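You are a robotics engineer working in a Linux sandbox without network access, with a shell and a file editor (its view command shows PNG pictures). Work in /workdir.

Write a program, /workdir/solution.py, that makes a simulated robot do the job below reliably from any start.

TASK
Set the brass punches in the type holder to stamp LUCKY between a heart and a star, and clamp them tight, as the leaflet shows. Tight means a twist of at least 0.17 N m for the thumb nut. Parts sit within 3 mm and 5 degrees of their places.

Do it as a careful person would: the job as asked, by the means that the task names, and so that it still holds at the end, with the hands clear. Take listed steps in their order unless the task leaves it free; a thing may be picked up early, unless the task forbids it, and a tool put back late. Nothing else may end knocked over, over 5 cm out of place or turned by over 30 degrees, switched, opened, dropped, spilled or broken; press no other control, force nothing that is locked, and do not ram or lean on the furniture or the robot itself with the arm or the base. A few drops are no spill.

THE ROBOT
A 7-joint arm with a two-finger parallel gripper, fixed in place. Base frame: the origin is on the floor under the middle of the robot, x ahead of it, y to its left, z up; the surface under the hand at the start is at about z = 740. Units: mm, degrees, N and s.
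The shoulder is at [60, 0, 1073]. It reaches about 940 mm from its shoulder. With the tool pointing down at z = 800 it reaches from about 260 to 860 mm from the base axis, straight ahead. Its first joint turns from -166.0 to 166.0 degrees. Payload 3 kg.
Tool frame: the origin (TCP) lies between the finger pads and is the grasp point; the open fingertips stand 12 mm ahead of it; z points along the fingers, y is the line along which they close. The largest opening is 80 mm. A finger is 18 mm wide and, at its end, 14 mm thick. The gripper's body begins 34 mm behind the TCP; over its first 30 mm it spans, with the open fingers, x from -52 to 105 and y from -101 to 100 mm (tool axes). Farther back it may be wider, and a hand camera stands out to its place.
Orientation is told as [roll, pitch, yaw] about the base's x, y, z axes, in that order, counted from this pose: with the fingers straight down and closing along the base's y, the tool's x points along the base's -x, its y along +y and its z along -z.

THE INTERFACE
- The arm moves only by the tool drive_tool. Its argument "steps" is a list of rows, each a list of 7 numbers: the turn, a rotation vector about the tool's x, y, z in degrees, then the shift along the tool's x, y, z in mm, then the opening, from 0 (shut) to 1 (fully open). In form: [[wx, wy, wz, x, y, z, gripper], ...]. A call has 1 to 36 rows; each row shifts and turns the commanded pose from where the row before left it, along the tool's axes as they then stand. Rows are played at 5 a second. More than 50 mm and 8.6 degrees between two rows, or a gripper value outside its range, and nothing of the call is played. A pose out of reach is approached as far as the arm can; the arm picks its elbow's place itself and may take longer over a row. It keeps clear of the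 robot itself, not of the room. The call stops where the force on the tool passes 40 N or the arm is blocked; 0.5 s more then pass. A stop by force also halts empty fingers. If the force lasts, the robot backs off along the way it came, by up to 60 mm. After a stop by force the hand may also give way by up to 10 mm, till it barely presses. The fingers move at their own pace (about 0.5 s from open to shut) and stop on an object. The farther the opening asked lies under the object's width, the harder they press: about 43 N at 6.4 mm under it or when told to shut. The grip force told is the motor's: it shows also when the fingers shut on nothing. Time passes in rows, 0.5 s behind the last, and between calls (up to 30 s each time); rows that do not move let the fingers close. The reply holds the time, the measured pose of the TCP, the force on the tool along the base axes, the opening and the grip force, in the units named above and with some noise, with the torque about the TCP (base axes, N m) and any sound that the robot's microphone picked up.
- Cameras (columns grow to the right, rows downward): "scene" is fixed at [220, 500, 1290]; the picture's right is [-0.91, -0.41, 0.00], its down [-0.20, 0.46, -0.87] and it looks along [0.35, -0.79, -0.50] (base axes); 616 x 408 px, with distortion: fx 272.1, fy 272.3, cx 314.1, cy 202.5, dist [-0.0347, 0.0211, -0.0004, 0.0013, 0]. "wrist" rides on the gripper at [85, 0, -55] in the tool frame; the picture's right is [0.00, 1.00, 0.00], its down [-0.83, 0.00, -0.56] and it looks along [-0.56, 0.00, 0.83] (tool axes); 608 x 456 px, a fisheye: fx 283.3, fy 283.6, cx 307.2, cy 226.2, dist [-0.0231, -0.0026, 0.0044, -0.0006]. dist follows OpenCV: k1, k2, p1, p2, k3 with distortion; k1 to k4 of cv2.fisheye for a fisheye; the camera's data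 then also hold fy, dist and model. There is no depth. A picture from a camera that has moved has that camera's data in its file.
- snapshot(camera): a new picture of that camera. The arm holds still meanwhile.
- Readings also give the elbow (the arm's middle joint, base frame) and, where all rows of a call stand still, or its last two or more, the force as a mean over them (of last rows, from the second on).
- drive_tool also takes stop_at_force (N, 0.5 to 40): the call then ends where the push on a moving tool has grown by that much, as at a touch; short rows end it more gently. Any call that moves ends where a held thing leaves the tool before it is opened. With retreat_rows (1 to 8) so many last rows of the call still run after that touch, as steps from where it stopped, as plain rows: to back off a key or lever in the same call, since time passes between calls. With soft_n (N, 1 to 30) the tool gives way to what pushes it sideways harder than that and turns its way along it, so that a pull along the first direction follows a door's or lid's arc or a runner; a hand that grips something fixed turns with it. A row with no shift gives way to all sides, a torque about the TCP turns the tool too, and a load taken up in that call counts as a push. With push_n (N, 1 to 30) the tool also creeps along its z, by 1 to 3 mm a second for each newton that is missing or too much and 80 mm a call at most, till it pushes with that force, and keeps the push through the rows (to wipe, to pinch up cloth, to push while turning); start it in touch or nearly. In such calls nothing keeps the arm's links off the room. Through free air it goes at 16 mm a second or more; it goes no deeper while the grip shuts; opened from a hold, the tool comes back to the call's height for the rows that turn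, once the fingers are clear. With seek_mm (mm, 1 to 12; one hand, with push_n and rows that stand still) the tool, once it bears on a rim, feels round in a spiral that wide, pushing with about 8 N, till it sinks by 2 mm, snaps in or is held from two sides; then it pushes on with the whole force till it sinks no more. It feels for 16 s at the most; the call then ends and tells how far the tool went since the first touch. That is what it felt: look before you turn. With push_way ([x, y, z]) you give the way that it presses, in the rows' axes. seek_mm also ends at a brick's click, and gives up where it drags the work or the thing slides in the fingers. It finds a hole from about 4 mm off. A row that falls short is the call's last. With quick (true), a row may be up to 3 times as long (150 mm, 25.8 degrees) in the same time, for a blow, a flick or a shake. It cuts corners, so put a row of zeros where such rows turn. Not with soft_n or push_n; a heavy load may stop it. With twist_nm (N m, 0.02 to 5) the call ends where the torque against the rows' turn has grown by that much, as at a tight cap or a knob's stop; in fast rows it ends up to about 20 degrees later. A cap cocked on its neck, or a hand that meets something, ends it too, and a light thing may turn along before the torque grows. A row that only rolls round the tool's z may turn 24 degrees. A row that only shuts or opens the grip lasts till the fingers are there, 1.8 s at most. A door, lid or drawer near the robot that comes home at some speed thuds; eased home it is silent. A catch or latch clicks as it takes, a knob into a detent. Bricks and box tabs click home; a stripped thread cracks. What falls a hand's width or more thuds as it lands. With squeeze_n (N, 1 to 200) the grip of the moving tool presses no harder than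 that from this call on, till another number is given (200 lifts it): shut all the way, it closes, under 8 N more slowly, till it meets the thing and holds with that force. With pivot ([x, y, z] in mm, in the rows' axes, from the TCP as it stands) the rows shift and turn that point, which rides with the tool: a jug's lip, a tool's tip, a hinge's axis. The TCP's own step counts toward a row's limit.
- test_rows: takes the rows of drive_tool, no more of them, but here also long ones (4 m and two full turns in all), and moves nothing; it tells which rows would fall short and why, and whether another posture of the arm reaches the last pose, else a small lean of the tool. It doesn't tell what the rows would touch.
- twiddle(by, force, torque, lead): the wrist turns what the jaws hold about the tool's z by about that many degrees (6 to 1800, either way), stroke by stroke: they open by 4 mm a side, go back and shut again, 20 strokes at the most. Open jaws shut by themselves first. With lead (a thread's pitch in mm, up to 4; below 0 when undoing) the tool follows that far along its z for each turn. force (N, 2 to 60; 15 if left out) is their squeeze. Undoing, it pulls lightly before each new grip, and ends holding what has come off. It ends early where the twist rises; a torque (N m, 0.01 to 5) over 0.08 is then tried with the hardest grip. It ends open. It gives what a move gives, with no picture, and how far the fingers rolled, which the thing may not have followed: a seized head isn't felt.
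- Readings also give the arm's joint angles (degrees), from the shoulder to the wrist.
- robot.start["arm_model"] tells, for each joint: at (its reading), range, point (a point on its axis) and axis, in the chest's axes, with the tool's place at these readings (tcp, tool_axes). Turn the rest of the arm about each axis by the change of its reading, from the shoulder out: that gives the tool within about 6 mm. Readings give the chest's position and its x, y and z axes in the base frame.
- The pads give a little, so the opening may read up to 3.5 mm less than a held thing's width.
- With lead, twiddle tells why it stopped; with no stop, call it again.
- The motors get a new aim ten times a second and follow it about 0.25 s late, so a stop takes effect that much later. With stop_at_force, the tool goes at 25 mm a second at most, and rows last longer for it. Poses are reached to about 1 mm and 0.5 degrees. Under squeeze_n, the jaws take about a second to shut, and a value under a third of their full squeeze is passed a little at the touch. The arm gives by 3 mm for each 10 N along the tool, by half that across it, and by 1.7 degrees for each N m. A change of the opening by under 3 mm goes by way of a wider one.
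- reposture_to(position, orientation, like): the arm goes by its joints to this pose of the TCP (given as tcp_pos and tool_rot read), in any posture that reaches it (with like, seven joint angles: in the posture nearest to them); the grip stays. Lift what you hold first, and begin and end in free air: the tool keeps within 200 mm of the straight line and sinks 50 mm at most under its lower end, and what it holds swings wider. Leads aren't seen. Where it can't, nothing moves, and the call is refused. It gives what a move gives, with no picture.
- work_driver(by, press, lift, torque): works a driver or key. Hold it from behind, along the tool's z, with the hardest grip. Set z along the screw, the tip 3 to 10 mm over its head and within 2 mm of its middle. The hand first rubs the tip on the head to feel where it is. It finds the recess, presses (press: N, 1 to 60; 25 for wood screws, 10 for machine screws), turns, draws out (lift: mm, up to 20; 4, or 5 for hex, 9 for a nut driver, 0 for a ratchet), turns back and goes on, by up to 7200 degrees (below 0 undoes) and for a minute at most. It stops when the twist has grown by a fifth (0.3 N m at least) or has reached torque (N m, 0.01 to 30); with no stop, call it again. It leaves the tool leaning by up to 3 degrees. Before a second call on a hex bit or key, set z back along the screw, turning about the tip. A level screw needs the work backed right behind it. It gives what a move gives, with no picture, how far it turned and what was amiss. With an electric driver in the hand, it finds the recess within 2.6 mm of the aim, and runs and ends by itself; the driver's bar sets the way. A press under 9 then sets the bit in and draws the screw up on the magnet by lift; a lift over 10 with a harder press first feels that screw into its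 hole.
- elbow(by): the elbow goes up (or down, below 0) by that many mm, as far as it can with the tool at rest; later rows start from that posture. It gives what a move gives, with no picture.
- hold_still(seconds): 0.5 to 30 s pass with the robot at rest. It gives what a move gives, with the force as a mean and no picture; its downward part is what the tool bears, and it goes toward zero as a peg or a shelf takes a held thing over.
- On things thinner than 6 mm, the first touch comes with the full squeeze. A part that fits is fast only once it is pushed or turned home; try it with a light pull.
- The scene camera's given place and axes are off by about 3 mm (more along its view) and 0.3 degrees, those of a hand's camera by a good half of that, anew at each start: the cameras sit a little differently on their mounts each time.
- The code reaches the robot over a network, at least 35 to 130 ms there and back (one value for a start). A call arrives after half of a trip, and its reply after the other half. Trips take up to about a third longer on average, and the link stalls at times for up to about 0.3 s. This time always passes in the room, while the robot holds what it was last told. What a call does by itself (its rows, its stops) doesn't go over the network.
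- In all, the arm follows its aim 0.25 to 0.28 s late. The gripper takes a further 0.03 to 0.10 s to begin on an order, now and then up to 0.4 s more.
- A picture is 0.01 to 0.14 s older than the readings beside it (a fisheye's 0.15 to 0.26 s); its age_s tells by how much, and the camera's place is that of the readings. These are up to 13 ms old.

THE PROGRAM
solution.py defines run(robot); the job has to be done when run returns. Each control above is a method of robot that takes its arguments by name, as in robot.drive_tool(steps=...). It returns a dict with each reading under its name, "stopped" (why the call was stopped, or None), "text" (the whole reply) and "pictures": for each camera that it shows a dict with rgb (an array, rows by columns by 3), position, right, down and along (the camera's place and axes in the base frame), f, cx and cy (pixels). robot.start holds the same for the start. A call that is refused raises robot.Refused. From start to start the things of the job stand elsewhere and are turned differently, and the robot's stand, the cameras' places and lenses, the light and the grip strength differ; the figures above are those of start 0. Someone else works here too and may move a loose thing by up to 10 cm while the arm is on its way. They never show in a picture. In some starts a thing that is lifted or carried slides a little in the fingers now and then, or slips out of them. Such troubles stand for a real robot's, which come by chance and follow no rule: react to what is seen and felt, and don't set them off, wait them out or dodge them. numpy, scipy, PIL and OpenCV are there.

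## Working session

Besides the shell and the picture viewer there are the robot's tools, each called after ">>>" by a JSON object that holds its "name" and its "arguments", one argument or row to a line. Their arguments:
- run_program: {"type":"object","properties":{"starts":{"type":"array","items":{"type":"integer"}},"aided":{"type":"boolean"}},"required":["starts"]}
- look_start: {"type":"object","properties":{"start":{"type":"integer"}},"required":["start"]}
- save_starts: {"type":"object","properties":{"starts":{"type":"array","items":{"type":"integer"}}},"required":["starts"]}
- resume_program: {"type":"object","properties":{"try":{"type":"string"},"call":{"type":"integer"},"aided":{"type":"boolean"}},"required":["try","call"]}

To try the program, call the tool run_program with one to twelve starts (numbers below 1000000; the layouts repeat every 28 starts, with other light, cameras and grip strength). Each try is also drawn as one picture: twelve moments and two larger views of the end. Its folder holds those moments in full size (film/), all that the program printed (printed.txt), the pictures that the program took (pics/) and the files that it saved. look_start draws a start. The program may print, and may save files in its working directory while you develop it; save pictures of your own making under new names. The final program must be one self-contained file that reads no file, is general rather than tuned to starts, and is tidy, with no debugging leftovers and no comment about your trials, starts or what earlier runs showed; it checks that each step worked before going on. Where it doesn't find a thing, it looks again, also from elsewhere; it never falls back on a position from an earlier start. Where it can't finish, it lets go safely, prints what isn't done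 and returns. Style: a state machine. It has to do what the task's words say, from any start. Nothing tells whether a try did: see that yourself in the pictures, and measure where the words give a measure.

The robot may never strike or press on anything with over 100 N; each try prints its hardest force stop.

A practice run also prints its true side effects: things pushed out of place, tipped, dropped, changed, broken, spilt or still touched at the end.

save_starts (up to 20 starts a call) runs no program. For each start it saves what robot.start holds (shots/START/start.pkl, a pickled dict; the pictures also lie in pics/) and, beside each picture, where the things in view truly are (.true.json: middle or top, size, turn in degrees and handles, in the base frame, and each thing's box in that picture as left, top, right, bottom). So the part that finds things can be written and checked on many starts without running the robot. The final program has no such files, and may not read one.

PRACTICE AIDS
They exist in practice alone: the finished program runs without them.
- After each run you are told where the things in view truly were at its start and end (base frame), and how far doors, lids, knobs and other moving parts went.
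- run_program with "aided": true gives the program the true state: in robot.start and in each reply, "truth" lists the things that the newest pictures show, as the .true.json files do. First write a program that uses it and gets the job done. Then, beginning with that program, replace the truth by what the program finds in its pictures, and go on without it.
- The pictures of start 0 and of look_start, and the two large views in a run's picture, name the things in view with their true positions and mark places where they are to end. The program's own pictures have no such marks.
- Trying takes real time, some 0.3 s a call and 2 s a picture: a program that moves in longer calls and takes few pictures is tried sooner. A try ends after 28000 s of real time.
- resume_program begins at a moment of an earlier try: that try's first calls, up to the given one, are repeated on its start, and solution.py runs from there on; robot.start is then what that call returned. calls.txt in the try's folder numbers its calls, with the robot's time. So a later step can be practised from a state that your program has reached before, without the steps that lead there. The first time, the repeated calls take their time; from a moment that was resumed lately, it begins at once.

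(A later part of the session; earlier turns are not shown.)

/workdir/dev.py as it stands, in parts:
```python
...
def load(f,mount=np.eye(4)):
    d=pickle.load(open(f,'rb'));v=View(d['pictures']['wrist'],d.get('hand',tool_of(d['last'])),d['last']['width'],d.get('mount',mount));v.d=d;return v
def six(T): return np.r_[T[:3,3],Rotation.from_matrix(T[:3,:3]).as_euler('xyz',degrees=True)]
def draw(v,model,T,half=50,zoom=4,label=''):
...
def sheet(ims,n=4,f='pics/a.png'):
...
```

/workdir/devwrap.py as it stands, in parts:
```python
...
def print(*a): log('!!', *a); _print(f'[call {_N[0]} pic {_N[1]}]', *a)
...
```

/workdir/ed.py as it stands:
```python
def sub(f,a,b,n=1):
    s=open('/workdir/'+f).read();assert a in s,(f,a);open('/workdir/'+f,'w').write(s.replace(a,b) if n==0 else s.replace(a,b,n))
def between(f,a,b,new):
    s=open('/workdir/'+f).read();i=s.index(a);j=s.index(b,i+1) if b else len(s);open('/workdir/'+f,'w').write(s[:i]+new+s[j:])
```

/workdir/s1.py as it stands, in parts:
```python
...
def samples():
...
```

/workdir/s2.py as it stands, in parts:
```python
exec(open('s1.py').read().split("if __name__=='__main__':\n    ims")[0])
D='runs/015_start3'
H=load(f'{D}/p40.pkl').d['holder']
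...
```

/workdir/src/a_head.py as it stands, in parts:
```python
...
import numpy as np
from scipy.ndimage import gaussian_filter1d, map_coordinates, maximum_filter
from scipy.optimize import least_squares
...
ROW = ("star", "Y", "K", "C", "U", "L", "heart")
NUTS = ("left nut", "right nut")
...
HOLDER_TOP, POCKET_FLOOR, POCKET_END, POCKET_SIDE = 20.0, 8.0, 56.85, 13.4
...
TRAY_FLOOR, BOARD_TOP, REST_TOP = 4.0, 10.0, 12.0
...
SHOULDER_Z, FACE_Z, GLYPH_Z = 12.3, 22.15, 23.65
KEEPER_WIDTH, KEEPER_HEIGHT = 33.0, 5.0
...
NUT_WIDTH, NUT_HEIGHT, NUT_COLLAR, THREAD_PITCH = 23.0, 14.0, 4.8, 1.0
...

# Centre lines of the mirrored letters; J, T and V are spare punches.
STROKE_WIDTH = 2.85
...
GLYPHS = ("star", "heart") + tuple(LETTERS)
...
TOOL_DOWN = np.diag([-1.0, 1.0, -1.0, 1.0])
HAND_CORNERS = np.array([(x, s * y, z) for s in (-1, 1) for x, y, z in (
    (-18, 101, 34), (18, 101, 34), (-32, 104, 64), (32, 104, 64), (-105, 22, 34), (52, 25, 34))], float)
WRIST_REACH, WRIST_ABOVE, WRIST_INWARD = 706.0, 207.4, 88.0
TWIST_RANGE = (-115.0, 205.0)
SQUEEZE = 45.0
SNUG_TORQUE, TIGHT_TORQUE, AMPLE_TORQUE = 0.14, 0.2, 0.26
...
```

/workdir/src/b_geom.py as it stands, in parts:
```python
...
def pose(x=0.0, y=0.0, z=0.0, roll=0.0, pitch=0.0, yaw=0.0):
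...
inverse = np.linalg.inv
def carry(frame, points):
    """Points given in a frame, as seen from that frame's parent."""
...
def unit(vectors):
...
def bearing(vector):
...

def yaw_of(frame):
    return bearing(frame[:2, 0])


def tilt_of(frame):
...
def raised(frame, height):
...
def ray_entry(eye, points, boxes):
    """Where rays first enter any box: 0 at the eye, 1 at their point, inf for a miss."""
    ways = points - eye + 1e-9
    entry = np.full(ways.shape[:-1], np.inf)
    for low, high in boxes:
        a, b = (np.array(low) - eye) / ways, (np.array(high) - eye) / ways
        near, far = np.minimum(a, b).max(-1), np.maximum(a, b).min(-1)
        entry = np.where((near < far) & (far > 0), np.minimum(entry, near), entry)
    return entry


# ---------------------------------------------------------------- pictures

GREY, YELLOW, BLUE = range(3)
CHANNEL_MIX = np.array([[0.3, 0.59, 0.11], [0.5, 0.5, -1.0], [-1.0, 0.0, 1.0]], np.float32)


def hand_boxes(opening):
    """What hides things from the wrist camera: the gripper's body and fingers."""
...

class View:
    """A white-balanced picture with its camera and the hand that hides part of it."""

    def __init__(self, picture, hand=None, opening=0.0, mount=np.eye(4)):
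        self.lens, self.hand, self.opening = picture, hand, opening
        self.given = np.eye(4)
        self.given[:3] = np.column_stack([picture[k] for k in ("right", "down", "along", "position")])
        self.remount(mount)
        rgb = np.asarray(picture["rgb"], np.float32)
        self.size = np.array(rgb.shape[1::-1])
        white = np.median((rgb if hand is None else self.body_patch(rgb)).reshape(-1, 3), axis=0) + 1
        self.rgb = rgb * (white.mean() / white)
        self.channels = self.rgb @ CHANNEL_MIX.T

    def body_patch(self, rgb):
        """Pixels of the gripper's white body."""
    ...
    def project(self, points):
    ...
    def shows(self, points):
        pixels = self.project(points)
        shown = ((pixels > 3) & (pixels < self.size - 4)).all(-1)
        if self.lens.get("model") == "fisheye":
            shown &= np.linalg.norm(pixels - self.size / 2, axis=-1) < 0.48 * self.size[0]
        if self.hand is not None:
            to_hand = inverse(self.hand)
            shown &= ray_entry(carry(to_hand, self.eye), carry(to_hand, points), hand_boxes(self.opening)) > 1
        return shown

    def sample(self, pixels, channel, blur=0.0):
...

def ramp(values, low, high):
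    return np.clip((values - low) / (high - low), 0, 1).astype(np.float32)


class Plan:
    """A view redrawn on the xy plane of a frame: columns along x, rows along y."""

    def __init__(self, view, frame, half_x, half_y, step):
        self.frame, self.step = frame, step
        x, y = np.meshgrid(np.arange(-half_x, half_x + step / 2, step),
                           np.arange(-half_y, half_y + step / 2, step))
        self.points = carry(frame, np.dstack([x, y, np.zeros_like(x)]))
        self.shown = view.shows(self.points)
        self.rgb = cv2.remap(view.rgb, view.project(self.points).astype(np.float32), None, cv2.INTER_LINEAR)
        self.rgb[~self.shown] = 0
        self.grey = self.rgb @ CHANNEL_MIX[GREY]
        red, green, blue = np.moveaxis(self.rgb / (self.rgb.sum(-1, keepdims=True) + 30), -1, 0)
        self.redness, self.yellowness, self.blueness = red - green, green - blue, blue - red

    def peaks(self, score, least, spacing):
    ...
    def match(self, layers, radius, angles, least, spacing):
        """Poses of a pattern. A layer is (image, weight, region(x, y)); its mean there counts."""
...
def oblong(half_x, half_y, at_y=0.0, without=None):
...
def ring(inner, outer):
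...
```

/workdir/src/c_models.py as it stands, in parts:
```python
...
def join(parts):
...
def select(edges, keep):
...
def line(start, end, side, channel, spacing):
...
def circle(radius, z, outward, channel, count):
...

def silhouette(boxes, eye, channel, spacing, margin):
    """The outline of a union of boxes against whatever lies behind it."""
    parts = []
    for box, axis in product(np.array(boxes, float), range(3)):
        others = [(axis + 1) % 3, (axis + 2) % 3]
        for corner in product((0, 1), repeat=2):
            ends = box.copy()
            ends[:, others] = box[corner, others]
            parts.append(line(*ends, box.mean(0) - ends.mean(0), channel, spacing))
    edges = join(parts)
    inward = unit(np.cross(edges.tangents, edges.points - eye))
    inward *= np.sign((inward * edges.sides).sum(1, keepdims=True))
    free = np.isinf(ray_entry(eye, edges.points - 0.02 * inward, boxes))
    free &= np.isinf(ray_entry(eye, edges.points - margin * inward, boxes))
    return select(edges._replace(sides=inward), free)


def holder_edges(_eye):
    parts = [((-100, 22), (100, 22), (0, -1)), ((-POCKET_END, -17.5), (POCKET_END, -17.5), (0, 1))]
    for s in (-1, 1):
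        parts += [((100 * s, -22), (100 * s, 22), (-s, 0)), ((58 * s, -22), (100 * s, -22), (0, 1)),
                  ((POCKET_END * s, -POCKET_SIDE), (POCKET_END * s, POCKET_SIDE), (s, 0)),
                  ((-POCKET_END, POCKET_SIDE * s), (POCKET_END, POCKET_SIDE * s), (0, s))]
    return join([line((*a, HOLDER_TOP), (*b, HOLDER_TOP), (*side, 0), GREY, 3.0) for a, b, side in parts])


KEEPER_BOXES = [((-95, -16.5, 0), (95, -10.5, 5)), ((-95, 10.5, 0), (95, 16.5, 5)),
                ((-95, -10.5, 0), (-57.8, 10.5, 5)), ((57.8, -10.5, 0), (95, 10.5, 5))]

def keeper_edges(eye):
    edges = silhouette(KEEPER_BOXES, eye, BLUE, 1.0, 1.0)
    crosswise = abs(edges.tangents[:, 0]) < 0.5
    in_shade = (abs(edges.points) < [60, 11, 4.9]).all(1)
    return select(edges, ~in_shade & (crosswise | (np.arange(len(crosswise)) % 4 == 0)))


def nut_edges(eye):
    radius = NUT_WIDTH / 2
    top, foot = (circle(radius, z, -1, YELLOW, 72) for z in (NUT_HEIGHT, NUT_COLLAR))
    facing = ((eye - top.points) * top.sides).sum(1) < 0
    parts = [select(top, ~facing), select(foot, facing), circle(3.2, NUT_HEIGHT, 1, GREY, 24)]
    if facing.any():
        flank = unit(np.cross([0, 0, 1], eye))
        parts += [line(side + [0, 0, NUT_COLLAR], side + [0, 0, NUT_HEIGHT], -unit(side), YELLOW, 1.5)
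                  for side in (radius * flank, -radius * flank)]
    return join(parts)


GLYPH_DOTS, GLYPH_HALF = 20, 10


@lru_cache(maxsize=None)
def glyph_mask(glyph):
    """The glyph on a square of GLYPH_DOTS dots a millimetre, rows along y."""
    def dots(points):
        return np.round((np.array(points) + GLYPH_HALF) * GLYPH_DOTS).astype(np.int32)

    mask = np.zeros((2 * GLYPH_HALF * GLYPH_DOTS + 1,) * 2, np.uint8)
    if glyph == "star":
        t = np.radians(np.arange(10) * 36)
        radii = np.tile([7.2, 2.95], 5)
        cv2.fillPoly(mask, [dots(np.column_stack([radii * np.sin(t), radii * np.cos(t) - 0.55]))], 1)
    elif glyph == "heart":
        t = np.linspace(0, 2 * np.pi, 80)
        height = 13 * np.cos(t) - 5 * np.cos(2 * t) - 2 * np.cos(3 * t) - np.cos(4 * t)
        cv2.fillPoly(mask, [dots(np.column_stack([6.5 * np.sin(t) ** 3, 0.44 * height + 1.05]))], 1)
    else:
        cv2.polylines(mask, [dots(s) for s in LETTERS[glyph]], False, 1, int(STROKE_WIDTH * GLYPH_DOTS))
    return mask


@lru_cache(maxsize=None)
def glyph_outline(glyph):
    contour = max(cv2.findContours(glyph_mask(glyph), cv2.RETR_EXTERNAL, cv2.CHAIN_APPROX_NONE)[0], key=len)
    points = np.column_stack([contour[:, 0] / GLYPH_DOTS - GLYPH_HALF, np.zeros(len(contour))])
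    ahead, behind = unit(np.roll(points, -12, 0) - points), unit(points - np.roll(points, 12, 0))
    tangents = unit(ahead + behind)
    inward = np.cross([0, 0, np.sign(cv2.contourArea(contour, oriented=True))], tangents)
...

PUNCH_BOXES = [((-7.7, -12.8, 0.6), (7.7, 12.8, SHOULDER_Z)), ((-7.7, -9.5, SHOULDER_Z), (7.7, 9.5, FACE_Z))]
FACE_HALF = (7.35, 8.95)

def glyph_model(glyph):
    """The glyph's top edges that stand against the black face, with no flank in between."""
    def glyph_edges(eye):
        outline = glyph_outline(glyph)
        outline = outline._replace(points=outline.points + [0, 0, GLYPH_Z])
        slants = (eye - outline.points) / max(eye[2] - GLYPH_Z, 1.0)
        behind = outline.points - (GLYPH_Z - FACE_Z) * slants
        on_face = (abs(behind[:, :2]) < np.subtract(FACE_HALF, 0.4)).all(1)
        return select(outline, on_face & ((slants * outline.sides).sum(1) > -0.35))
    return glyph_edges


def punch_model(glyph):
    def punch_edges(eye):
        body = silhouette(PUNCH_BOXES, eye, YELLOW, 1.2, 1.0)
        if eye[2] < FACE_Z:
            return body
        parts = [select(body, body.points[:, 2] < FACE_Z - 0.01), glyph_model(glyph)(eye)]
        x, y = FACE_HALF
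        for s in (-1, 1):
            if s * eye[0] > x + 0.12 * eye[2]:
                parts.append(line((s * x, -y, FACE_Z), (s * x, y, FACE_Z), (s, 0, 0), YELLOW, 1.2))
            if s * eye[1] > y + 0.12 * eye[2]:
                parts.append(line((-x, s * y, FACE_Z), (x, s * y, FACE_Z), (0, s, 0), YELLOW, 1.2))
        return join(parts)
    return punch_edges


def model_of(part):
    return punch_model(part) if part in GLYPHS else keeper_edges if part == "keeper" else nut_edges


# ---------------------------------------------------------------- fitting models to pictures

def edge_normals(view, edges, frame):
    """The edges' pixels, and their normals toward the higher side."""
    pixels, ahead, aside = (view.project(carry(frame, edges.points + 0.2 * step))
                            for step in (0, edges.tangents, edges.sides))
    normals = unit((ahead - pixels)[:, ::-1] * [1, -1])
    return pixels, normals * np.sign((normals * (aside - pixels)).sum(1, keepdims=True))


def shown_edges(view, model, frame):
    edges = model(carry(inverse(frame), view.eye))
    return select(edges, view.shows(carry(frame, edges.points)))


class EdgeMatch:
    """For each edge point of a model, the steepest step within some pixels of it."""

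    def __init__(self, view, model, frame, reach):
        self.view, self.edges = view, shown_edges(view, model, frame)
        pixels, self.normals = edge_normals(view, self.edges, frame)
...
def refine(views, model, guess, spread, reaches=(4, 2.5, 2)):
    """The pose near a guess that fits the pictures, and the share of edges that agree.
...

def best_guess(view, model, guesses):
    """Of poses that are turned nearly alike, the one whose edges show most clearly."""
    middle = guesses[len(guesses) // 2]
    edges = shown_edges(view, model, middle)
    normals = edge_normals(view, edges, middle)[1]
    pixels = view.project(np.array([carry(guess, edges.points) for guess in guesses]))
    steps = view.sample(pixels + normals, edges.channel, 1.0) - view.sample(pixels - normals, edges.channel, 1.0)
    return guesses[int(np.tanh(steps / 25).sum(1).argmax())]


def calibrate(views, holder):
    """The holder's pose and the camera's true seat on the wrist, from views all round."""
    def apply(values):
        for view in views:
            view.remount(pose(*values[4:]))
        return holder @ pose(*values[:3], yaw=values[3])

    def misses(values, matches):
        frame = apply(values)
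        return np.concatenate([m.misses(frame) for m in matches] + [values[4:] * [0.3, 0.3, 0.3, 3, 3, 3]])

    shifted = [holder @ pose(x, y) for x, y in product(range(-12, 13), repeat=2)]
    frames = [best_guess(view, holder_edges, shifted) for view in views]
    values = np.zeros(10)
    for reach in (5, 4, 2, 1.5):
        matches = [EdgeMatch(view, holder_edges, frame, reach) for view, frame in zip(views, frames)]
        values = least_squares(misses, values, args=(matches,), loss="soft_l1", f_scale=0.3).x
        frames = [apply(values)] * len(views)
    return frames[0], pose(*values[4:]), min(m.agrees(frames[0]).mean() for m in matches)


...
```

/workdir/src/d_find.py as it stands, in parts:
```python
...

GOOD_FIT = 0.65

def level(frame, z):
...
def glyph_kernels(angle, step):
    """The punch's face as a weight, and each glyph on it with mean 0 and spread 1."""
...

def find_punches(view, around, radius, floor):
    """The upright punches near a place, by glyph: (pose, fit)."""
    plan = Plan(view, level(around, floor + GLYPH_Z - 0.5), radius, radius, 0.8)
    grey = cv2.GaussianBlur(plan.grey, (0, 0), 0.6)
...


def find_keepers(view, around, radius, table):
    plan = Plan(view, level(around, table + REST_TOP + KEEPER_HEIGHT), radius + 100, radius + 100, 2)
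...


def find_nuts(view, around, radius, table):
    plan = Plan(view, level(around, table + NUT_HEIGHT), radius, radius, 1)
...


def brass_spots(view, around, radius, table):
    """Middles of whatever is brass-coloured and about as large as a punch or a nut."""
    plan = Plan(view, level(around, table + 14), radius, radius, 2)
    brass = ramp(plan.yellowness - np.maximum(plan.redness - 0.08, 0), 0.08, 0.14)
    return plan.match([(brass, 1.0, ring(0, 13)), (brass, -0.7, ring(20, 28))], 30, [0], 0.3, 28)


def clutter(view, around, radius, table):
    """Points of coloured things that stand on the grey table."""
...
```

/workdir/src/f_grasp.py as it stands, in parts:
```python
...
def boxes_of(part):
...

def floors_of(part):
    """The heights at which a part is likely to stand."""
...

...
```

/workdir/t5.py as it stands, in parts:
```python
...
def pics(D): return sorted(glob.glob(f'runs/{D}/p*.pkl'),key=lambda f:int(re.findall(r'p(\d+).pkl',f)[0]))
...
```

View /workdir/pics/a.png

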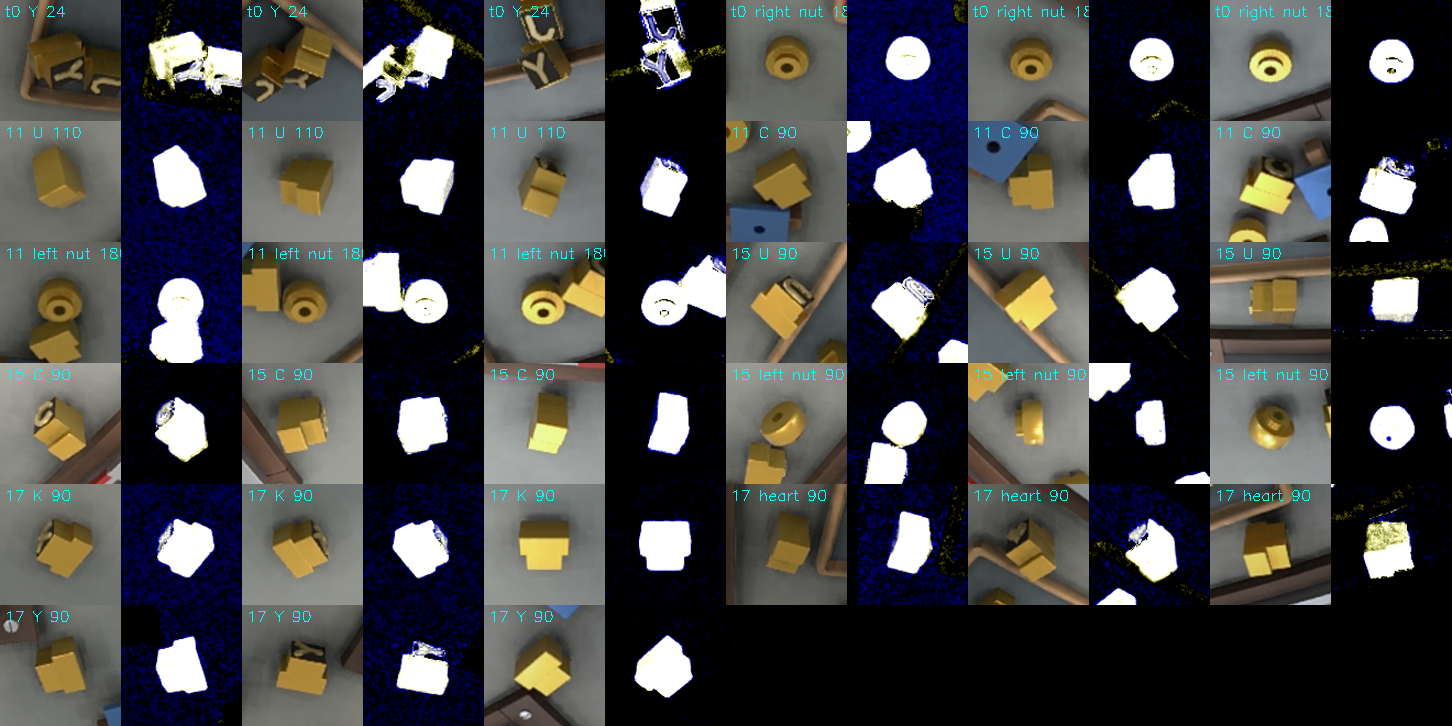

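```bash
cd /workdir && cp -r src src_v1 && python - <<'EOF'
from ed import *
f='src/b_geom.py'
sub(f,'''GREY, YELLOW, BLUE = range(3)
CHANNEL_MIX = np.array([[0.3, 0.59, 0.11], [0.5, 0.5, -1.0], [-1.0, 0.0, 1.0]], np.float32)
''','''GREY, YELLOW, BLUE, BRASS = range(4)
CHANNEL_MIX = np.array([[0.3, 0.59, 0.11], [0.5, 0.5, -1.0], [-1.0, 0.0, 1.0]], np.float32)


def ramp(values, low, high):
    return np.clip((values - low) / (high - low), 0, 1).astype(np.float32)


def hues(rgb):
    """Redness, yellowness and blueness, whatever the brightness."""
    red, green, blue = np.moveaxis(rgb / (rgb.sum(-1, keepdims=True) + 30), -1, 0)
    return red - green, green - blue, blue - red


def brassiness(rgb):
    redness, yellowness, _ = hues(rgb)
    return ramp(yellowness - np.maximum(redness - 0.08, 0), 0.08, 0.14)
''')
sub(f,'''def ramp(values, low, high):
    return np.clip((values - low) / (high - low), 0, 1).astype(np.float32)


class Plan''','class Plan')
sub(f,'''        self.channels = self.rgb @ CHANNEL_MIX.T
''','''        self.channels = np.dstack([self.rgb @ CHANNEL_MIX.T, cv2.GaussianBlur(brassiness(self.rgb), (0, 0), 2)])
''')
sub(f,'''        red, green, blue = np.moveaxis(self.rgb / (self.rgb.sum(-1, keepdims=True) + 30), -1, 0)
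        self.redness, self.yellowness, self.blueness = red - green, green - blue, blue - red
''','''        self.redness, self.yellowness, self.blueness = hues(self.rgb)
''')
f='src/c_models.py'
between(f,'def silhouette(','def holder_edges','''@lru_cache(maxsize=None)
def wireframe(boxes, channel, spacing):
    parts = []
    for box, axis in product(np.array(boxes, float), range(3)):
        others = [(axis + 1) % 3, (axis + 2) % 3]
        for corner in product((0, 1), repeat=2):
            ends = box.copy()
            ends[:, others] = box[corner, others]
            parts.append(line(*ends, box.mean(0) - ends.mean(0), channel, spacing))
    return join(parts)


def silhouette(edges, eye, hits):
    """The edges that stand against the background; hits tells which rays meet the solid."""
    inward = unit(np.cross(edges.tangents, edges.points - eye))
    inward *= np.sign((inward * edges.sides).sum(1, keepdims=True))
    covered = hits(edges.points - 0.05 * inward) | hits(edges.points - inward)
    return select(edges._replace(sides=inward), ~covered)


def box_silhouette(boxes, eye, channel, spacing):
    return silhouette(wireframe(boxes, channel, spacing), eye,
                      lambda points: np.isfinite(ray_entry(eye, points, boxes)))


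''')
between(f,'KEEPER_BOXES =','def keeper_edges','''KEEPER_BOXES = (((-95, -16.5, 0), (95, -10.5, 5)), ((-95, 10.5, 0), (95, 16.5, 5)),
                ((-95, -10.5, 0), (-57.8, 10.5, 5)), ((57.8, -10.5, 0), (95, 10.5, 5)))


''')
sub(f,'silhouette(KEEPER_BOXES, eye, BLUE, 1.0, 1.0)','box_silhouette(KEEPER_BOXES, eye, BLUE, 1.0)')
sub(f,'silhouette(PUNCH_BOXES, eye, YELLOW, 1.2, 1.0)','box_silhouette(PUNCH_BOXES, eye, YELLOW, 1.2)')
sub(f,'PUNCH_BOXES = [((-7.7, -12.8, 0.6), (7.7, 12.8, SHOULDER_Z)), ((-7.7, -9.5, SHOULDER_Z), (7.7, 9.5, FACE_Z))]','PUNCH_BOXES = (((-7.7, -12.8, 0.6), (7.7, 12.8, SHOULDER_Z)), ((-7.7, -9.5, SHOULDER_Z), (7.7, 9.5, FACE_Z)))')
between(f,'def nut_edges','GLYPH_DOTS, GLYPH_HALF =','''NUT_DRUMS = ((7.3, 0.0, NUT_COLLAR), (NUT_WIDTH / 2, NUT_COLLAR, NUT_HEIGHT))


def nut_edges(eye):
    def hits(points):
        ways = points - eye + 1e-9
        nearest = -(ways[:, :2] @ eye[:2]) / (ways[:, :2] ** 2).sum(1)
        hit = np.zeros(len(points), bool)
        for radius, *heights in NUT_DRUMS:
            shares = np.clip(nearest, *np.sort(np.subtract(heights, eye[2])[:, None] / ways[:, 2], 0))
            hit |= np.linalg.norm(eye[:2] + shares[:, None] * ways[:, :2], axis=1) < radius
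        return hit

    parts, flank = [], unit(np.cross([0, 0, 1], eye))
    for radius, low, high in NUT_DRUMS:
        for z, inward in ((low, 1), (high, -1)):
            rim = circle(radius, z, -1, YELLOW, int(6 * radius))
            parts.append(rim._replace(sides=rim.sides + [0, 0, inward]))
        parts += [line(side + [0, 0, low], side + [0, 0, high], -side, YELLOW, 1.5)
                  for side in (radius * flank, -radius * flank)]
    bores = [circle(3.2, z, 1, GREY, 24) for z, way in ((0, -1), (NUT_HEIGHT, 1)) if way * unit(eye)[2] > 0.4]
    return join([silhouette(join(parts), eye, hits)] + bores)


''')
sub(f,'''def punch_model(glyph):
''','''def punch_model(glyph=None):
''')
sub(f,'''        parts = [select(body, body.points[:, 2] < FACE_Z - 0.01), glyph_model(glyph)(eye)]
''','''        parts = [select(body, body.points[:, 2] < FACE_Z - 0.01)]
        if glyph:
            parts.append(glyph_model(glyph)(eye))
''')
f='src/d_find.py'
sub(f,'''    brass = ramp(plan.yellowness - np.maximum(plan.redness - 0.08, 0), 0.08, 0.14)
''','''    brass = brassiness(plan.rgb)
''')
sub(f,'def clutter(','''def brass_middle(views, spot):
    """The point near a spot on the table round which all views show the most brass."""
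    ticks = np.arange(-36, 37, 2.0)
    offsets = np.stack(np.meshgrid(ticks, ticks, ticks + 20, indexing="ij"), -1)
    points = offsets + spot[:3, 3]
    solid = np.prod([view.sample(view.project(points), BRASS) for view in views], axis=0)
    score = gaussian_filter(solid, 3.5, mode="constant") - np.linalg.norm(offsets[..., :2], axis=-1) / 400
    return points[np.unravel_index(score.argmax(), score.shape)]


def brass_contrast(view, model, frame, shifts):
    """For each shift of a pose, how much more brass shows just inside its outline than just outside."""
    edges = model(carry(inverse(frame), view.eye))
    edges = select(edges, edges.channel == YELLOW)
    inner, outer = (view.sample(view.project(carry(frame, edges.points + step * edges.sides) + shifts[:, None]), BRASS)
                    for step in (1.0, -2.0))
    return (inner - outer).mean(1)


def find_fallen(views, part, middle):
    """The pose and fit of a punch or nut that lies any way up, from views all round."""
    model = nut_edges if part in NUTS else punch_model()
    shifts = np.array(list(product((-2.5, 0, 2.5), repeat=3)))
    guesses = []
    for tilt in np.arange(0, 181, 22.5):
        spins = 1 if part in NUTS else max(1, round(8 * np.sin(np.radians(tilt))))
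        for spin, yaw in product(np.arange(spins) * 180 / spins, range(0, 360, 15)):
            frame = pose(*middle, pitch=tilt, yaw=yaw) @ pose(*-middle_of(part), yaw=spin)
            scores = sum(brass_contrast(view, model, frame, shifts) for view in views)
            guesses.append((scores.max(), pose(*shifts[scores.argmax()]) @ frame))
    guesses.sort(key=lambda guess: -guess[0])
    fits = [refine(views, model, frame, (4, 4, 4, 15, 15, 0 if part in NUTS else 15), (6, 4, 3, 2))
            for _, frame in guesses[:12]]
    return max(fits, key=lambda fit: fit[1] + np.mean([brass_contrast(view, model, fit[0], shifts[13:14]) for view in views]))


def clutter(''')
sub('src/a_head.py','import gaussian_filter1d','import gaussian_filter, gaussian_filter1d')
sub('src/f_grasp.py','def floors_of','''def middle_of(part):
    boxes = np.array(boxes_of(part), float)
    return (boxes[:, 0].min(0) + boxes[:, 1].max(0)) / 2


def floors_of''')
EOF
cat > s4.py <<'EOF'
exec(open('s1.py').read().split("if __name__=='__main__':\n    ims")[0])
ims=[];rng=np.random.default_rng(0)
for D,p,n,t in [s for s in samples() if s[1]!='keeper']:
    vs=[load(f'{D}/p{n+k}.pkl') for k in range(3)];t0=time.time()
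    m=brass_middle(vs,pose(*t['centre'][:2]+rng.uniform(-8,8,2),740))
    T,fit=find_fallen(vs,p,m);t1=time.time()-t0
    _,f2=find_fallen(vs,'K' if p in NUTS else NUTS[0],m)
    print(D[-7:],p,t['tilt'],round(tilt_of(T)),m-t['centre'],carry(T,middle_of(p))-t['centre'],round(fit,2),'other',round(f2,2),round(t1,1))
    if fit<.7 or abs(tilt_of(T)-t['tilt'])>6: ims+=[draw(v,nut_edges if p in NUTS else punch_model(),T,50,2.3,f'{D[-2:]} {p}') for v in vs]
if ims: sheet(ims,6)
EOF
python s4.py
```

```text
_start0 U 90 89 [-1.81  0.32  2.  ] [-0.45  1.06  0.58] 0.83 other 0.39 4.9
_start0 heart 110 109 [-1.34  0.26  2.  ] [-0.16  1.01  0.89] 0.86 other 0.38 5.2
_start0 C 90 89 [-2.99  2.6   3.  ] [-1.12  0.88  0.2 ] 0.92 other 0.41 4.2
_start0 Y 24 133 [-0.29  1.67 -8.  ] [-3.52  0.61 -3.46] 0.44 other 0.37 5.9
_start0 left nut 180 179 [ 0.7   0.96 -1.  ] [-0.43  0.86  0.86] 0.85 other 0.37 2.0
_start0 right nut 180 179 [-0.95  0.04 -1.  ] [-0.48  0.82  0.88] 0.86 other 0.36 2.3
start11 K 90 89 [-0.28  2.54  0.  ] [-0.86  1.68  0.32] 0.94 other 0.37 4.9
start11 U 110 110 [-2.33  0.81  2.  ] [-1.3   1.37  0.65] 0.94 other 0.38 5.0
start11 heart 0 144 [-0.19  0.66 -8.  ] [-1.42 -0.13 -4.57] 0.61 other 0.38 5.7
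start11 C 90 91 [-3.2   0.76  2.  ] [-0.95  1.01  0.18] 0.83 other 0.31 4.4
start11 Y 60 59 [4.45 1.99 3.  ] [ 0.57  1.19 -0.49] 0.85 other 0.34 4.9
start11 left nut 180 31 [  0.73 -23.64   1.  ] [  2.65 -26.76   3.86] 0.3 other 0.76 2.0
start15 K 90 90 [-0.15 -1.86  2.  ] [-0.81 -1.86  0.59] 0.83 other 0.31 4.6
start15 U 90 90 [-0.04 -2.31 -2.  ] [-0.38 -1.35 -0.1 ] 0.83 other 0.29 4.9
start15 heart 90 91 [-3.03 -1.59  2.  ] [-0.85 -1.41  0.54] 0.88 other 0.28 4.3
start15 C 90 90 [ 1.02 -1.78  1.  ] [-0.1  -1.16  0.5 ] 0.91 other 0.44 4.3
start15 Y 90 90 [0.16 1.54 2.  ] [ 0.31 -0.73  0.66] 0.88 other 0.32 4.7
start15 left nut 90 89 [-1.59 -1.04  0.  ] [-0.58 -0.74  0.39] 0.88 other 0.42 1.8
start15 right nut 180 178 [-4.23  0.23  1.  ] [-1.   -0.69  0.7 ] 0.78 other 0.39 2.2
start17 K 90 89 [ 2.94 -0.28  2.  ] [0.65 0.54 1.24] 0.92 other 0.29 5.7
start17 U 90 89 [ 1.14 -0.85  1.  ] [0.07 0.12 1.23] 0.94 other 0.41 5.7
start17 heart 90 90 [1.51 3.41 5.  ] [0.28 1.63 1.11] 0.94 other 0.39 5.9
start17 C 95 94 [ 2.27 -1.76  2.  ] [-0.28  0.3   0.96] 0.91 other 0.34 5.4
start17 Y 90 90 [-0.37 -0.03  4.  ] [-0.28  0.45  1.12] 0.81 other 0.33 5.3
start17 right nut 25 26 [-0.66  1.32  3.  ] [-0.22  0.3   1.22] 0.84 other 0.34 2.1
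```

```bash
cd /workdir && python - <<'EOF'
from ed import *
f='src/a_head.py'
between(f,'# Centre lines of','STROKE_WIDTH','''# Solids, as boxes (low corner, high corner) and drums (radius, bottom, top).
PUNCH_BOXES = (((-7.7, -12.8, 0.6), (7.7, 12.8, SHOULDER_Z)), ((-7.7, -9.5, SHOULDER_Z), (7.7, 9.5, FACE_Z)))
KEEPER_BOXES = (((-95, -16.5, 0), (95, -10.5, 5)), ((-95, 10.5, 0), (95, 16.5, 5)),
                ((-95, -10.5, 0), (-57.8, 10.5, 5)), ((57.8, -10.5, 0), (95, 10.5, 5)))
HOLDER_BOXES = (((-100, -22, 0), (100, -14, 19)), ((-100, 14, 0), (100, 22, 19)),
                ((-100, -14, 0), (-57, 14, 19)), ((57, -14, 0), (100, 14, 19)))
NUT_DRUMS = ((7.3, 0.0, NUT_COLLAR), (NUT_WIDTH / 2, NUT_COLLAR, NUT_HEIGHT))
FACE_HALF = (7.35, 8.95)

# Centre lines of the mirrored letters; J, T and V are spare punches.
''')
between(f,'HAND_CORNERS =','WRIST_REACH','''HAND_CORNERS = np.array([(x, s * y, z) for s in (-1, 1) for x, y, z in (
    (-18, 101, 34), (18, 101, 34), (-32, 104, 64), (32, 104, 64), (-105, 22, 34), (52, 25, 34),
    (-70, 70, 300), (70, 70, 300))], float)
LEAST_PITCH, MOST_PITCH = -32, 50  # how far the hand can lean with its fingertips on the table
''')

f='src/b_geom.py'
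sub(f,'''    return entry
''','''    return entry


def entry_into(frame, boxes, eye, points):
    """The same for boxes that are given in a frame."""
    back = inverse(frame)
    return ray_entry(carry(back, eye), carry(back, points), boxes)
''')
between(f,'class View:','        self.given = np.eye(4)','''class View:
    """A white-balanced picture with its camera, and the hand and holder that hide things in it."""

    def __init__(self, picture, hand=None, opening=0.0, mount=np.eye(4), holder=None):
        self.lens, self.hand = picture, hand
        self.solids = [(frame, boxes) for frame, boxes in ((hand, hand_boxes(opening)), (holder, HOLDER_BOXES))
                       if frame is not None]
''')
between(f,'        if self.hand is not None:\n            to_hand','        return shown','''        for frame, boxes in self.solids:
            shown &= entry_into(frame, boxes, self.eye, points) > 1
''')

f='src/c_models.py'
between(f,'KEEPER_BOXES =','def keeper_edges','')
between(f,'NUT_DRUMS =','def nut_edges','')
between(f,'PUNCH_BOXES =','def glyph_model','')
sub(f,'''else nut_edges

''','''else nut_edges


def boxes_of(part):
    nut = (((-11.5, -11.5, 0), (11.5, 11.5, NUT_HEIGHT)),)
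    return PUNCH_BOXES if part in GLYPHS else KEEPER_BOXES if part == "keeper" else nut


def bounds_of(part, margin=0.0):
    boxes = np.array(boxes_of(part), float)
    return np.array([boxes[:, 0].min(0) - margin, boxes[:, 1].max(0) + margin])


def middle_of(part):
    return bounds_of(part).mean(0)


def corners_of(part):
    if part in NUTS:
        return np.vstack([circle(radius, z, 1, GREY, 16).points for radius, *ends in NUT_DRUMS for z in ends])
    return np.array([corner for box in boxes_of(part) for corner in product(*zip(*box))])

''')

f='src/d_find.py'
sub(f,'GOOD_FIT = 0.65','GOOD_FIT, FAIR_FIT = 0.65, 0.5')
between(f,'def find_keepers','def find_nuts','''def read_punch(views, at):
    """The glyph that best fits a punch, the pose in which it reads upright, and the fit."""
    readings = [(glyph, at @ pose(yaw=turn),
                 refine(views, glyph_model(glyph), at @ pose(yaw=turn), (0.3, 0.3, 0, 0, 0, 1), (3, 2))[1])
                for glyph, turn in product(GLYPHS, (0, 180))]
    return max(readings, key=lambda reading: reading[2])


def keeper_spots(view, around, radius, table):
    """Places that look like a blue frame."""
    plan = Plan(view, level(around, table + REST_TOP + KEEPER_HEIGHT), radius + 100, radius + 100, 2)
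    blue = ramp(plan.blueness, 0.1, 0.2)
    plate = oblong(95, 16.5, without=oblong(57, 10))
    layers = [(blue, 1.0, plate), (blue, -1.0, oblong(107, 27, without=plate))]
    return [raised(spot, -KEEPER_HEIGHT) for spot in plan.match(layers, 112, range(0, 180, 3), 0.2, 100)[:2]]


def find_keepers(view, around, radius, table):
    fits = [refine([view], keeper_edges, spot, (9, 9, 9, 0, 0, 5), (9, 6, 3, 2))
            for spot in keeper_spots(view, around, radius, table)]
    return [found for found, fit in fits if fit > GOOD_FIT]


''')
between(f,'def brass_spots',None,'''def screened(view, points, known):
    """Whether the rays through the points meet a known (part, pose)."""
    met = np.zeros(points.shape[:-1], bool)
    for part, frame in known:
        met |= np.isfinite(entry_into(frame, [bounds_of(part, 3)], view.eye, points))
    return met


def brass_spots(view, around, radius, table, known):
    """Middles of whatever is brass-coloured, about as large as a punch or a nut, and not known."""
    plan = Plan(view, level(around, table + HOLDER_TOP), radius, radius, 2)
    brass = brassiness(plan.rgb)
    brass[brass > 0] *= ~screened(view, plan.points[brass > 0], known)
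    return plan.match([(brass, 1.0, ring(0, 13)), (brass, -0.7, ring(20, 28))], 30, [0], 0.25, 28)


def clutter(views, around, radius, table, known):
    """Points of coloured things that stand on the grey table, other than the known ones."""
    for_it, against = False, False
    for view in views:
        plan = Plan(view, level(around, table + REST_TOP), radius, radius, 2)
        coloured = (plan.redness > 0.07) | (plan.yellowness > 0.11) | (plan.blueness > 0.13)
        coloured = cv2.medianBlur(coloured.astype(np.uint8), 3) > 0
        open_to_view = plan.shown & ~screened(view, plan.points, known)
        for_it, against = for_it | open_to_view & coloured, against | open_to_view & ~coloured
    return plan.points[for_it & ~against]


# ---------------------------------------------------------------- finding what has fallen

def space_over(spot, radius, table):
    ticks = np.arange(-radius, radius + 1, 2.0)
    return np.stack(np.meshgrid(spot[0, 3] + ticks, spot[1, 3] + ticks, table + np.arange(-10, 56, 2.0)), -1)


def keeper_guesses(views, spot, table):
    """Poses along the main axes of the space that all views show as blue."""
    points, votes = space_over(spot, 120, table), 0
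    for view in views:
        pixels = view.project(points)
        blue = view.sample(pixels, BLUE) > 0.45 * view.sample(pixels, GREY) + 5
        votes = votes + np.where(blue, 1, -9) * view.shows(points)
    solid = points[votes >= 2]
    if len(solid) < 100:
        return []
    frame = pose(*solid.mean(0))
    across, along = np.linalg.eigh(np.cov(solid.T))[1].T[1:]
    across = across * np.sign(np.cross(along, across)[2])
    frame[:3, :3] = np.column_stack([along, across, np.cross(along, across)])
    return [frame @ pose(x, 0, -KEEPER_HEIGHT / 2) for x in (-8, 0, 8)]


def brass_contrast(views, model, frame, shifts=np.zeros((1, 3))):
    """For each shift of a pose, how much more brass shows just inside its outline than just outside."""
    contrasts = []
    for view in views:
        edges = model(carry(inverse(frame), view.eye))
        edges = select(edges, edges.channel == YELLOW)
        rims = carry(frame, [edges.points + edges.sides, edges.points - 2 * edges.sides])
        inner, outer = view.sample(view.project(rims[:, None] + shifts[:, None]), BRASS)
        contrasts.append((inner - outer).mean(1))
    return np.mean(contrasts, axis=0)


def tumbled_guesses(views, part, model, spot, table, known):
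    """The likeliest poses of a punch or nut, any way up, where all views show brass."""
    points = space_over(spot, 36, table)
    solid = np.prod([view.sample(view.project(points), BRASS) for view in views], axis=0)
    for other, frame in known:
        local, (low, high) = carry(inverse(frame), points), bounds_of(other, 3)
        solid[((local > low - [0, 0, 20]) & (local < high)).all(-1)] = 0
    score = gaussian_filter(solid, 3.5, mode="constant") - np.linalg.norm(points[..., :2] - spot[:2, 3], axis=-1) / 100
    middle = points[np.unravel_index(score.argmax(), score.shape)]
    shifts = np.array(list(product((-2.5, 0, 2.5), (-2.5, 0, 2.5), (-5, -2.5, 0, 2.5, 5))))
    guesses = []
    for tilt in np.arange(0, 181, 22.5):
        spins = 1 if part in NUTS else max(1, round(8 * np.sin(np.radians(tilt))))
        for spin, yaw in product(np.arange(spins) * 180 / spins, range(0, 360, 15)):
            frame = pose(*middle, pitch=tilt, yaw=yaw) @ pose(z=-9, yaw=spin)
            scores = brass_contrast(views, model, frame, shifts)
            guesses.append((scores.max(), pose(*shifts[scores.argmax()]) @ frame))
    return [frame for _, frame in sorted(guesses, key=lambda guess: -guess[0])[:30]]


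def find_anyhow(views, part, spot, table, known):
    """The pose and fit of a part of this kind near a spot, however it lies, from views all round."""
    model = punch_model() if part in GLYPHS else model_of(part)
    guesses = (keeper_guesses(views, spot, table) if part == "keeper"
               else tumbled_guesses(views, part, model, spot, table, known))
    fits = [refine(views, model, guess, (6, 6, 6, 15, 15, 0 if part in NUTS else 15), (7, 4, 3, 2))
            for guess in guesses + [spot]]
    return max(fits, key=lambda fit: fit[1])
''')
EOF
sed -i "s/d.get('mount',mount));v.d=d/d.get('mount',mount),d.get('holder'));v.d=d/" dev.py
cat > s4.py <<'EOF'
exec(open('s1.py').read().split("if __name__=='__main__':\n    ims")[0])
ims=[];rng=np.random.default_rng(0)
for D,p,n,t in samples():
    vs=[load(f'{D}/p{n+k}.pkl') for k in range(3)];t0=time.time()
    known=[(k,f) for k,f in vs[0].d['seen'].items() if k in 'JTVL' or k=='star']
    T,fit=find_anyhow(vs,p,pose(*t['centre'][:2]+rng.uniform(-8,8,2),740),740,known);t1=time.time()-t0
    r=read_punch(vs,T) if p in ROW else ('',0,0)
    print(D[-7:],p,t['tilt'],round(tilt_of(T)),carry(T,middle_of(p))-t['centre'],round(fit,2),r[0],round(r[2],2),round(t1,1),round(time.time()-t0-t1,1))
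    if fit<.7 or abs(tilt_of(T)-t['tilt'])>6: ims+=[draw(v,model_of(p) if p not in ROW else punch_model(),T,*((50,2.3) if p!='keeper' else (230,.5)),f'{D[-2:]} {p}') for v in vs]
if ims: sheet(ims,6)
EOF
python s4.py
```

```text
_start0 U 90 89 [-0.46  1.07  0.58] 0.82 U 0.9 7.2 0.3
_start0 heart 110 109 [-0.11  1.05  0.86] 0.92 star 0.0 6.9 0.1
_start0 C 90 90 [-1.14  0.83  0.21] 0.94 C 0.95 6.9 0.3
_start0 Y 24 25 [-0.93  0.23 -0.6 ] 0.8 Y 0.95 6.6 0.4
_start0 left nut 180 179 [-0.43  0.86  0.86] 0.85  0 3.2 0.0
_start0 right nut 180 179 [-0.48  0.83  0.88] 0.86  0 3.3 0.0
_start0 keeper 0 90 [ 0.57  2.89 -2.69] 0.33  0 2.6 0.0
start11 K 90 89 [-0.86  1.68  0.32] 0.94 U 0.95 8.5 0.4
start11 U 110 110 [-1.3   1.37  0.66] 0.94 U 0.89 8.6 0.3
start11 heart 0 1 [-0.79  0.67 -0.56] 0.88 heart 0.93 8.9 0.5
start11 C 90 91 [-0.95  1.01  0.18] 0.83 C 0.9 8.4 0.4
start11 Y 60 59 [ 0.57  1.19 -0.49] 0.85 Y 0.95 7.1 0.4
start11 left nut 180 179 [-0.57  0.97  0.66] 0.84  0 3.7 0.0
start11 keeper 27 94 [ 0.31  0.55 -1.14] 0.19  0 2.7 0.0
start15 K 90 90 [-0.81 -1.87  0.59] 0.83 K 0.93 7.1 0.3
start15 U 90 90 [-0.38 -1.35 -0.1 ] 0.83 U 0.95 8.0 0.5
start15 heart 90 91 [-0.85 -1.4   0.54] 0.88 heart 0.87 7.6 0.6
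start15 C 90 90 [-0.1  -1.16  0.5 ] 0.91 J 0.99 6.5 0.4
start15 Y 90 92 [ 0.37 -0.69  0.7 ] 0.88 Y 0.89 7.5 0.3
start15 left nut 90 89 [-0.58 -0.74  0.39] 0.88  0 3.4 0.0
start15 right nut 180 178 [-1.01 -0.68  0.71] 0.78  0 3.4 0.0
start15 keeper 0 69 [-1.13 -0.23 -8.2 ] 0.4  0 2.4 0.0
start17 K 90 89 [0.65 0.54 1.24] 0.92 heart 0.84 7.2 0.4
start17 U 90 89 [0.07 0.12 1.23] 0.94 U 0.97 7.5 0.3
start17 heart 90 90 [0.28 1.63 1.11] 0.94 heart 0.88 7.6 0.4
start17 C 95 94 [-0.27  0.31  0.98] 0.92 C 0.97 7.2 0.3
start17 Y 90 90 [-0.28  0.45  1.12] 0.81 Y 0.98 6.9 0.5
start17 right nut 25 26 [-0.21  0.3   1.23] 0.84  0 3.6 0.0
start17 keeper 22 23 [-0.9   0.53  1.74] 0.86  0 2.7 0.0
```

```bash
cd /workdir && python - <<'EOF'
from ed import *
f='src/d_find.py'
between(f,'def read_punch','def keeper_spots','''def read_punch(views, at):
    """The glyph on a punch, and the punch's pose with that glyph upright."""
    readings, scores = list(product((0, 180), GLYPHS)), 0
    for view in views:
        plan = Plan(view, at @ pose(z=GLYPH_Z - 0.5), 14.4, 14.4, 0.8)
        scores = scores + glyph_scores(plan, (0, 180))[..., 16:-16, 16:-16].max((2, 3)) * plan.shown.mean() ** 2
    turn, glyph = readings[scores.argmax()]
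    return glyph, at @ pose(yaw=turn)


''')
between(f,'def find_punches','    whole = ','''def glyph_scores(plan, angles):
    """How well each glyph at each angle correlates with a plan, everywhere."""
    grey = cv2.GaussianBlur(plan.grey, (0, 0), 0.6)
    scores = np.empty((len(angles), len(GLYPHS)) + grey.shape, np.float16)
    for i, angle in enumerate(angles):
        face, kernels = glyph_kernels(angle, plan.step)
        spread = np.sqrt(abs(cv2.filter2D(grey ** 2, -1, face) - cv2.filter2D(grey, -1, face) ** 2) + 50)
        scores[i] = [cv2.filter2D(grey, -1, kernel) / spread for kernel in kernels]
    return scores


def find_punches(view, around, radius, floor):
    """The upright punches near a place, by glyph: (pose, fit)."""
    plan = Plan(view, level(around, floor + GLYPH_Z - 0.5), radius, radius, 0.8)
    angles = range(0, 360, 8)
    scores = glyph_scores(plan, angles)
''')
between(f,'    frame = pose(*solid.mean(0))','def brass_contrast','''    along = np.linalg.eigh(np.cov(solid.T))[1][:, 2]
    frame = pose(*solid.mean(0), pitch=-elevation(along), yaw=bearing(along))
    shifts = list(product(range(-12, 13, 3), range(-6, 7, 2), range(-12, 13, 2)))
    return [best_guess(views, keeper_edges, [frame @ pose(*shift, roll, pitch) for shift in shifts])
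            for roll, pitch in product(range(-45, 46, 15), (-3, 0, 3))]


''')
sub(f,'along the main axes of','along the main axis of')
sub('src/b_geom.py','def yaw_of','''def elevation(vector):
    return float(np.degrees(np.arctan2(vector[2], np.hypot(*vector[:2]))))


def yaw_of''')
f='src/c_models.py'
between(f,'def best_guess','def calibrate','''def best_guess(views, model, guesses):
    """Of poses that are turned alike, the one whose edges show most clearly."""
    middle, scores = guesses[len(guesses) // 2], 0
    for view in views:
        edges = shown_edges(view, model, middle)
        normals = edge_normals(view, edges, middle)[1]
        pixels = view.project(np.array([carry(guess, edges.points) for guess in guesses]))
        high, low = view.sample(np.array([pixels + normals, pixels - normals]), edges.channel, 1.0)
        scores = scores + np.tanh((high - low) / 25).sum(1)
    return guesses[int(scores.argmax())]


''')
sub(f,'best_guess(view, holder_edges','best_guess([view], holder_edges')
EOF
sed -i 's/for D,p,n,t in samples():/for D,p,n,t in [s for s in samples() if sys.argv[1] in s[1]]:/; s/,r\[0\],round(r\[2\],2)/,r[0]/' s4.py; python s4.py keeper
cat > s5.py <<'EOF'
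exec(open('s1.py').read().split("if __name__=='__main__':\n    ims")[0])
n=0;mins=[]
for D in ['015_start1','015_start2','015_start3','015_start4','013_start9','013_start12','011_start7','013_start11']:
    for f in pics(D):
        d=pickle.load(open(f,'rb'));p=d['part']
        if p in ROW and p in d['seen'] and d['held'] is None:
            v=load(f);at,fit=refine([v],glyph_model(p),d['seen'][p],(2,2,0,0,0,3),(6,4,2))
            plan = Plan(v, at @ pose(z=GLYPH_Z - 0.5), 14.4, 14.4, 0.8)
            sc=glyph_scores(plan, (0, 180))[..., 16:-16, 16:-16].max((2, 3)).ravel().astype(float);i=GLYPHS.index(p);m=sc[i]-np.delete(sc,i).max();n+=1
            mins.append((round(m,2),round(sc[i],2),p,f[5:],round(fit,2),round(v.hand[2,3]-740)))
print(n);[print(*m) for m in sorted(mins)[:12]]
EOF
python s5.py
```

```text
_start0 keeper 0 1 [-0.73  0.46  0.42] 0.81  8.5 0.0
start11 keeper 27 27 [-0.75  0.85 -0.5 ] 0.87  9.0 0.0
start15 keeper 0 1 [-0.11 -0.36  0.91] 0.81  9.4 0.0
start17 keeper 22 23 [-0.9   0.53  1.74] 0.86  7.7 0.0
226
0.09 0.86 U 013_start11/p38.pkl 0.94 44
0.13 0.91 Y 013_start12/p20.pkl 0.97 45
0.13 0.92 star 015_start4/p12.pkl 0.97 44
0.14 0.84 star 015_start2/p12.pkl 0.97 44
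0.14 0.87 U 013_start9/p37.pkl 0.97 43
0.15 0.91 Y 015_start3/p43.pkl 0.97 43
0.16 0.9 Y 015_start1/p20.pkl 0.99 43
0.16 0.9 Y 015_start2/p21.pkl 0.99 43
0.16 0.95 star 015_start4/p11.pkl 0.97 74
0.17 0.91 Y 013_start11/p20.pkl 0.99 44
0.17 0.93 star 015_start4/p15.pkl 0.98 70
0.17 0.94 Y 015_start2/p20.pkl 0.99 70
```

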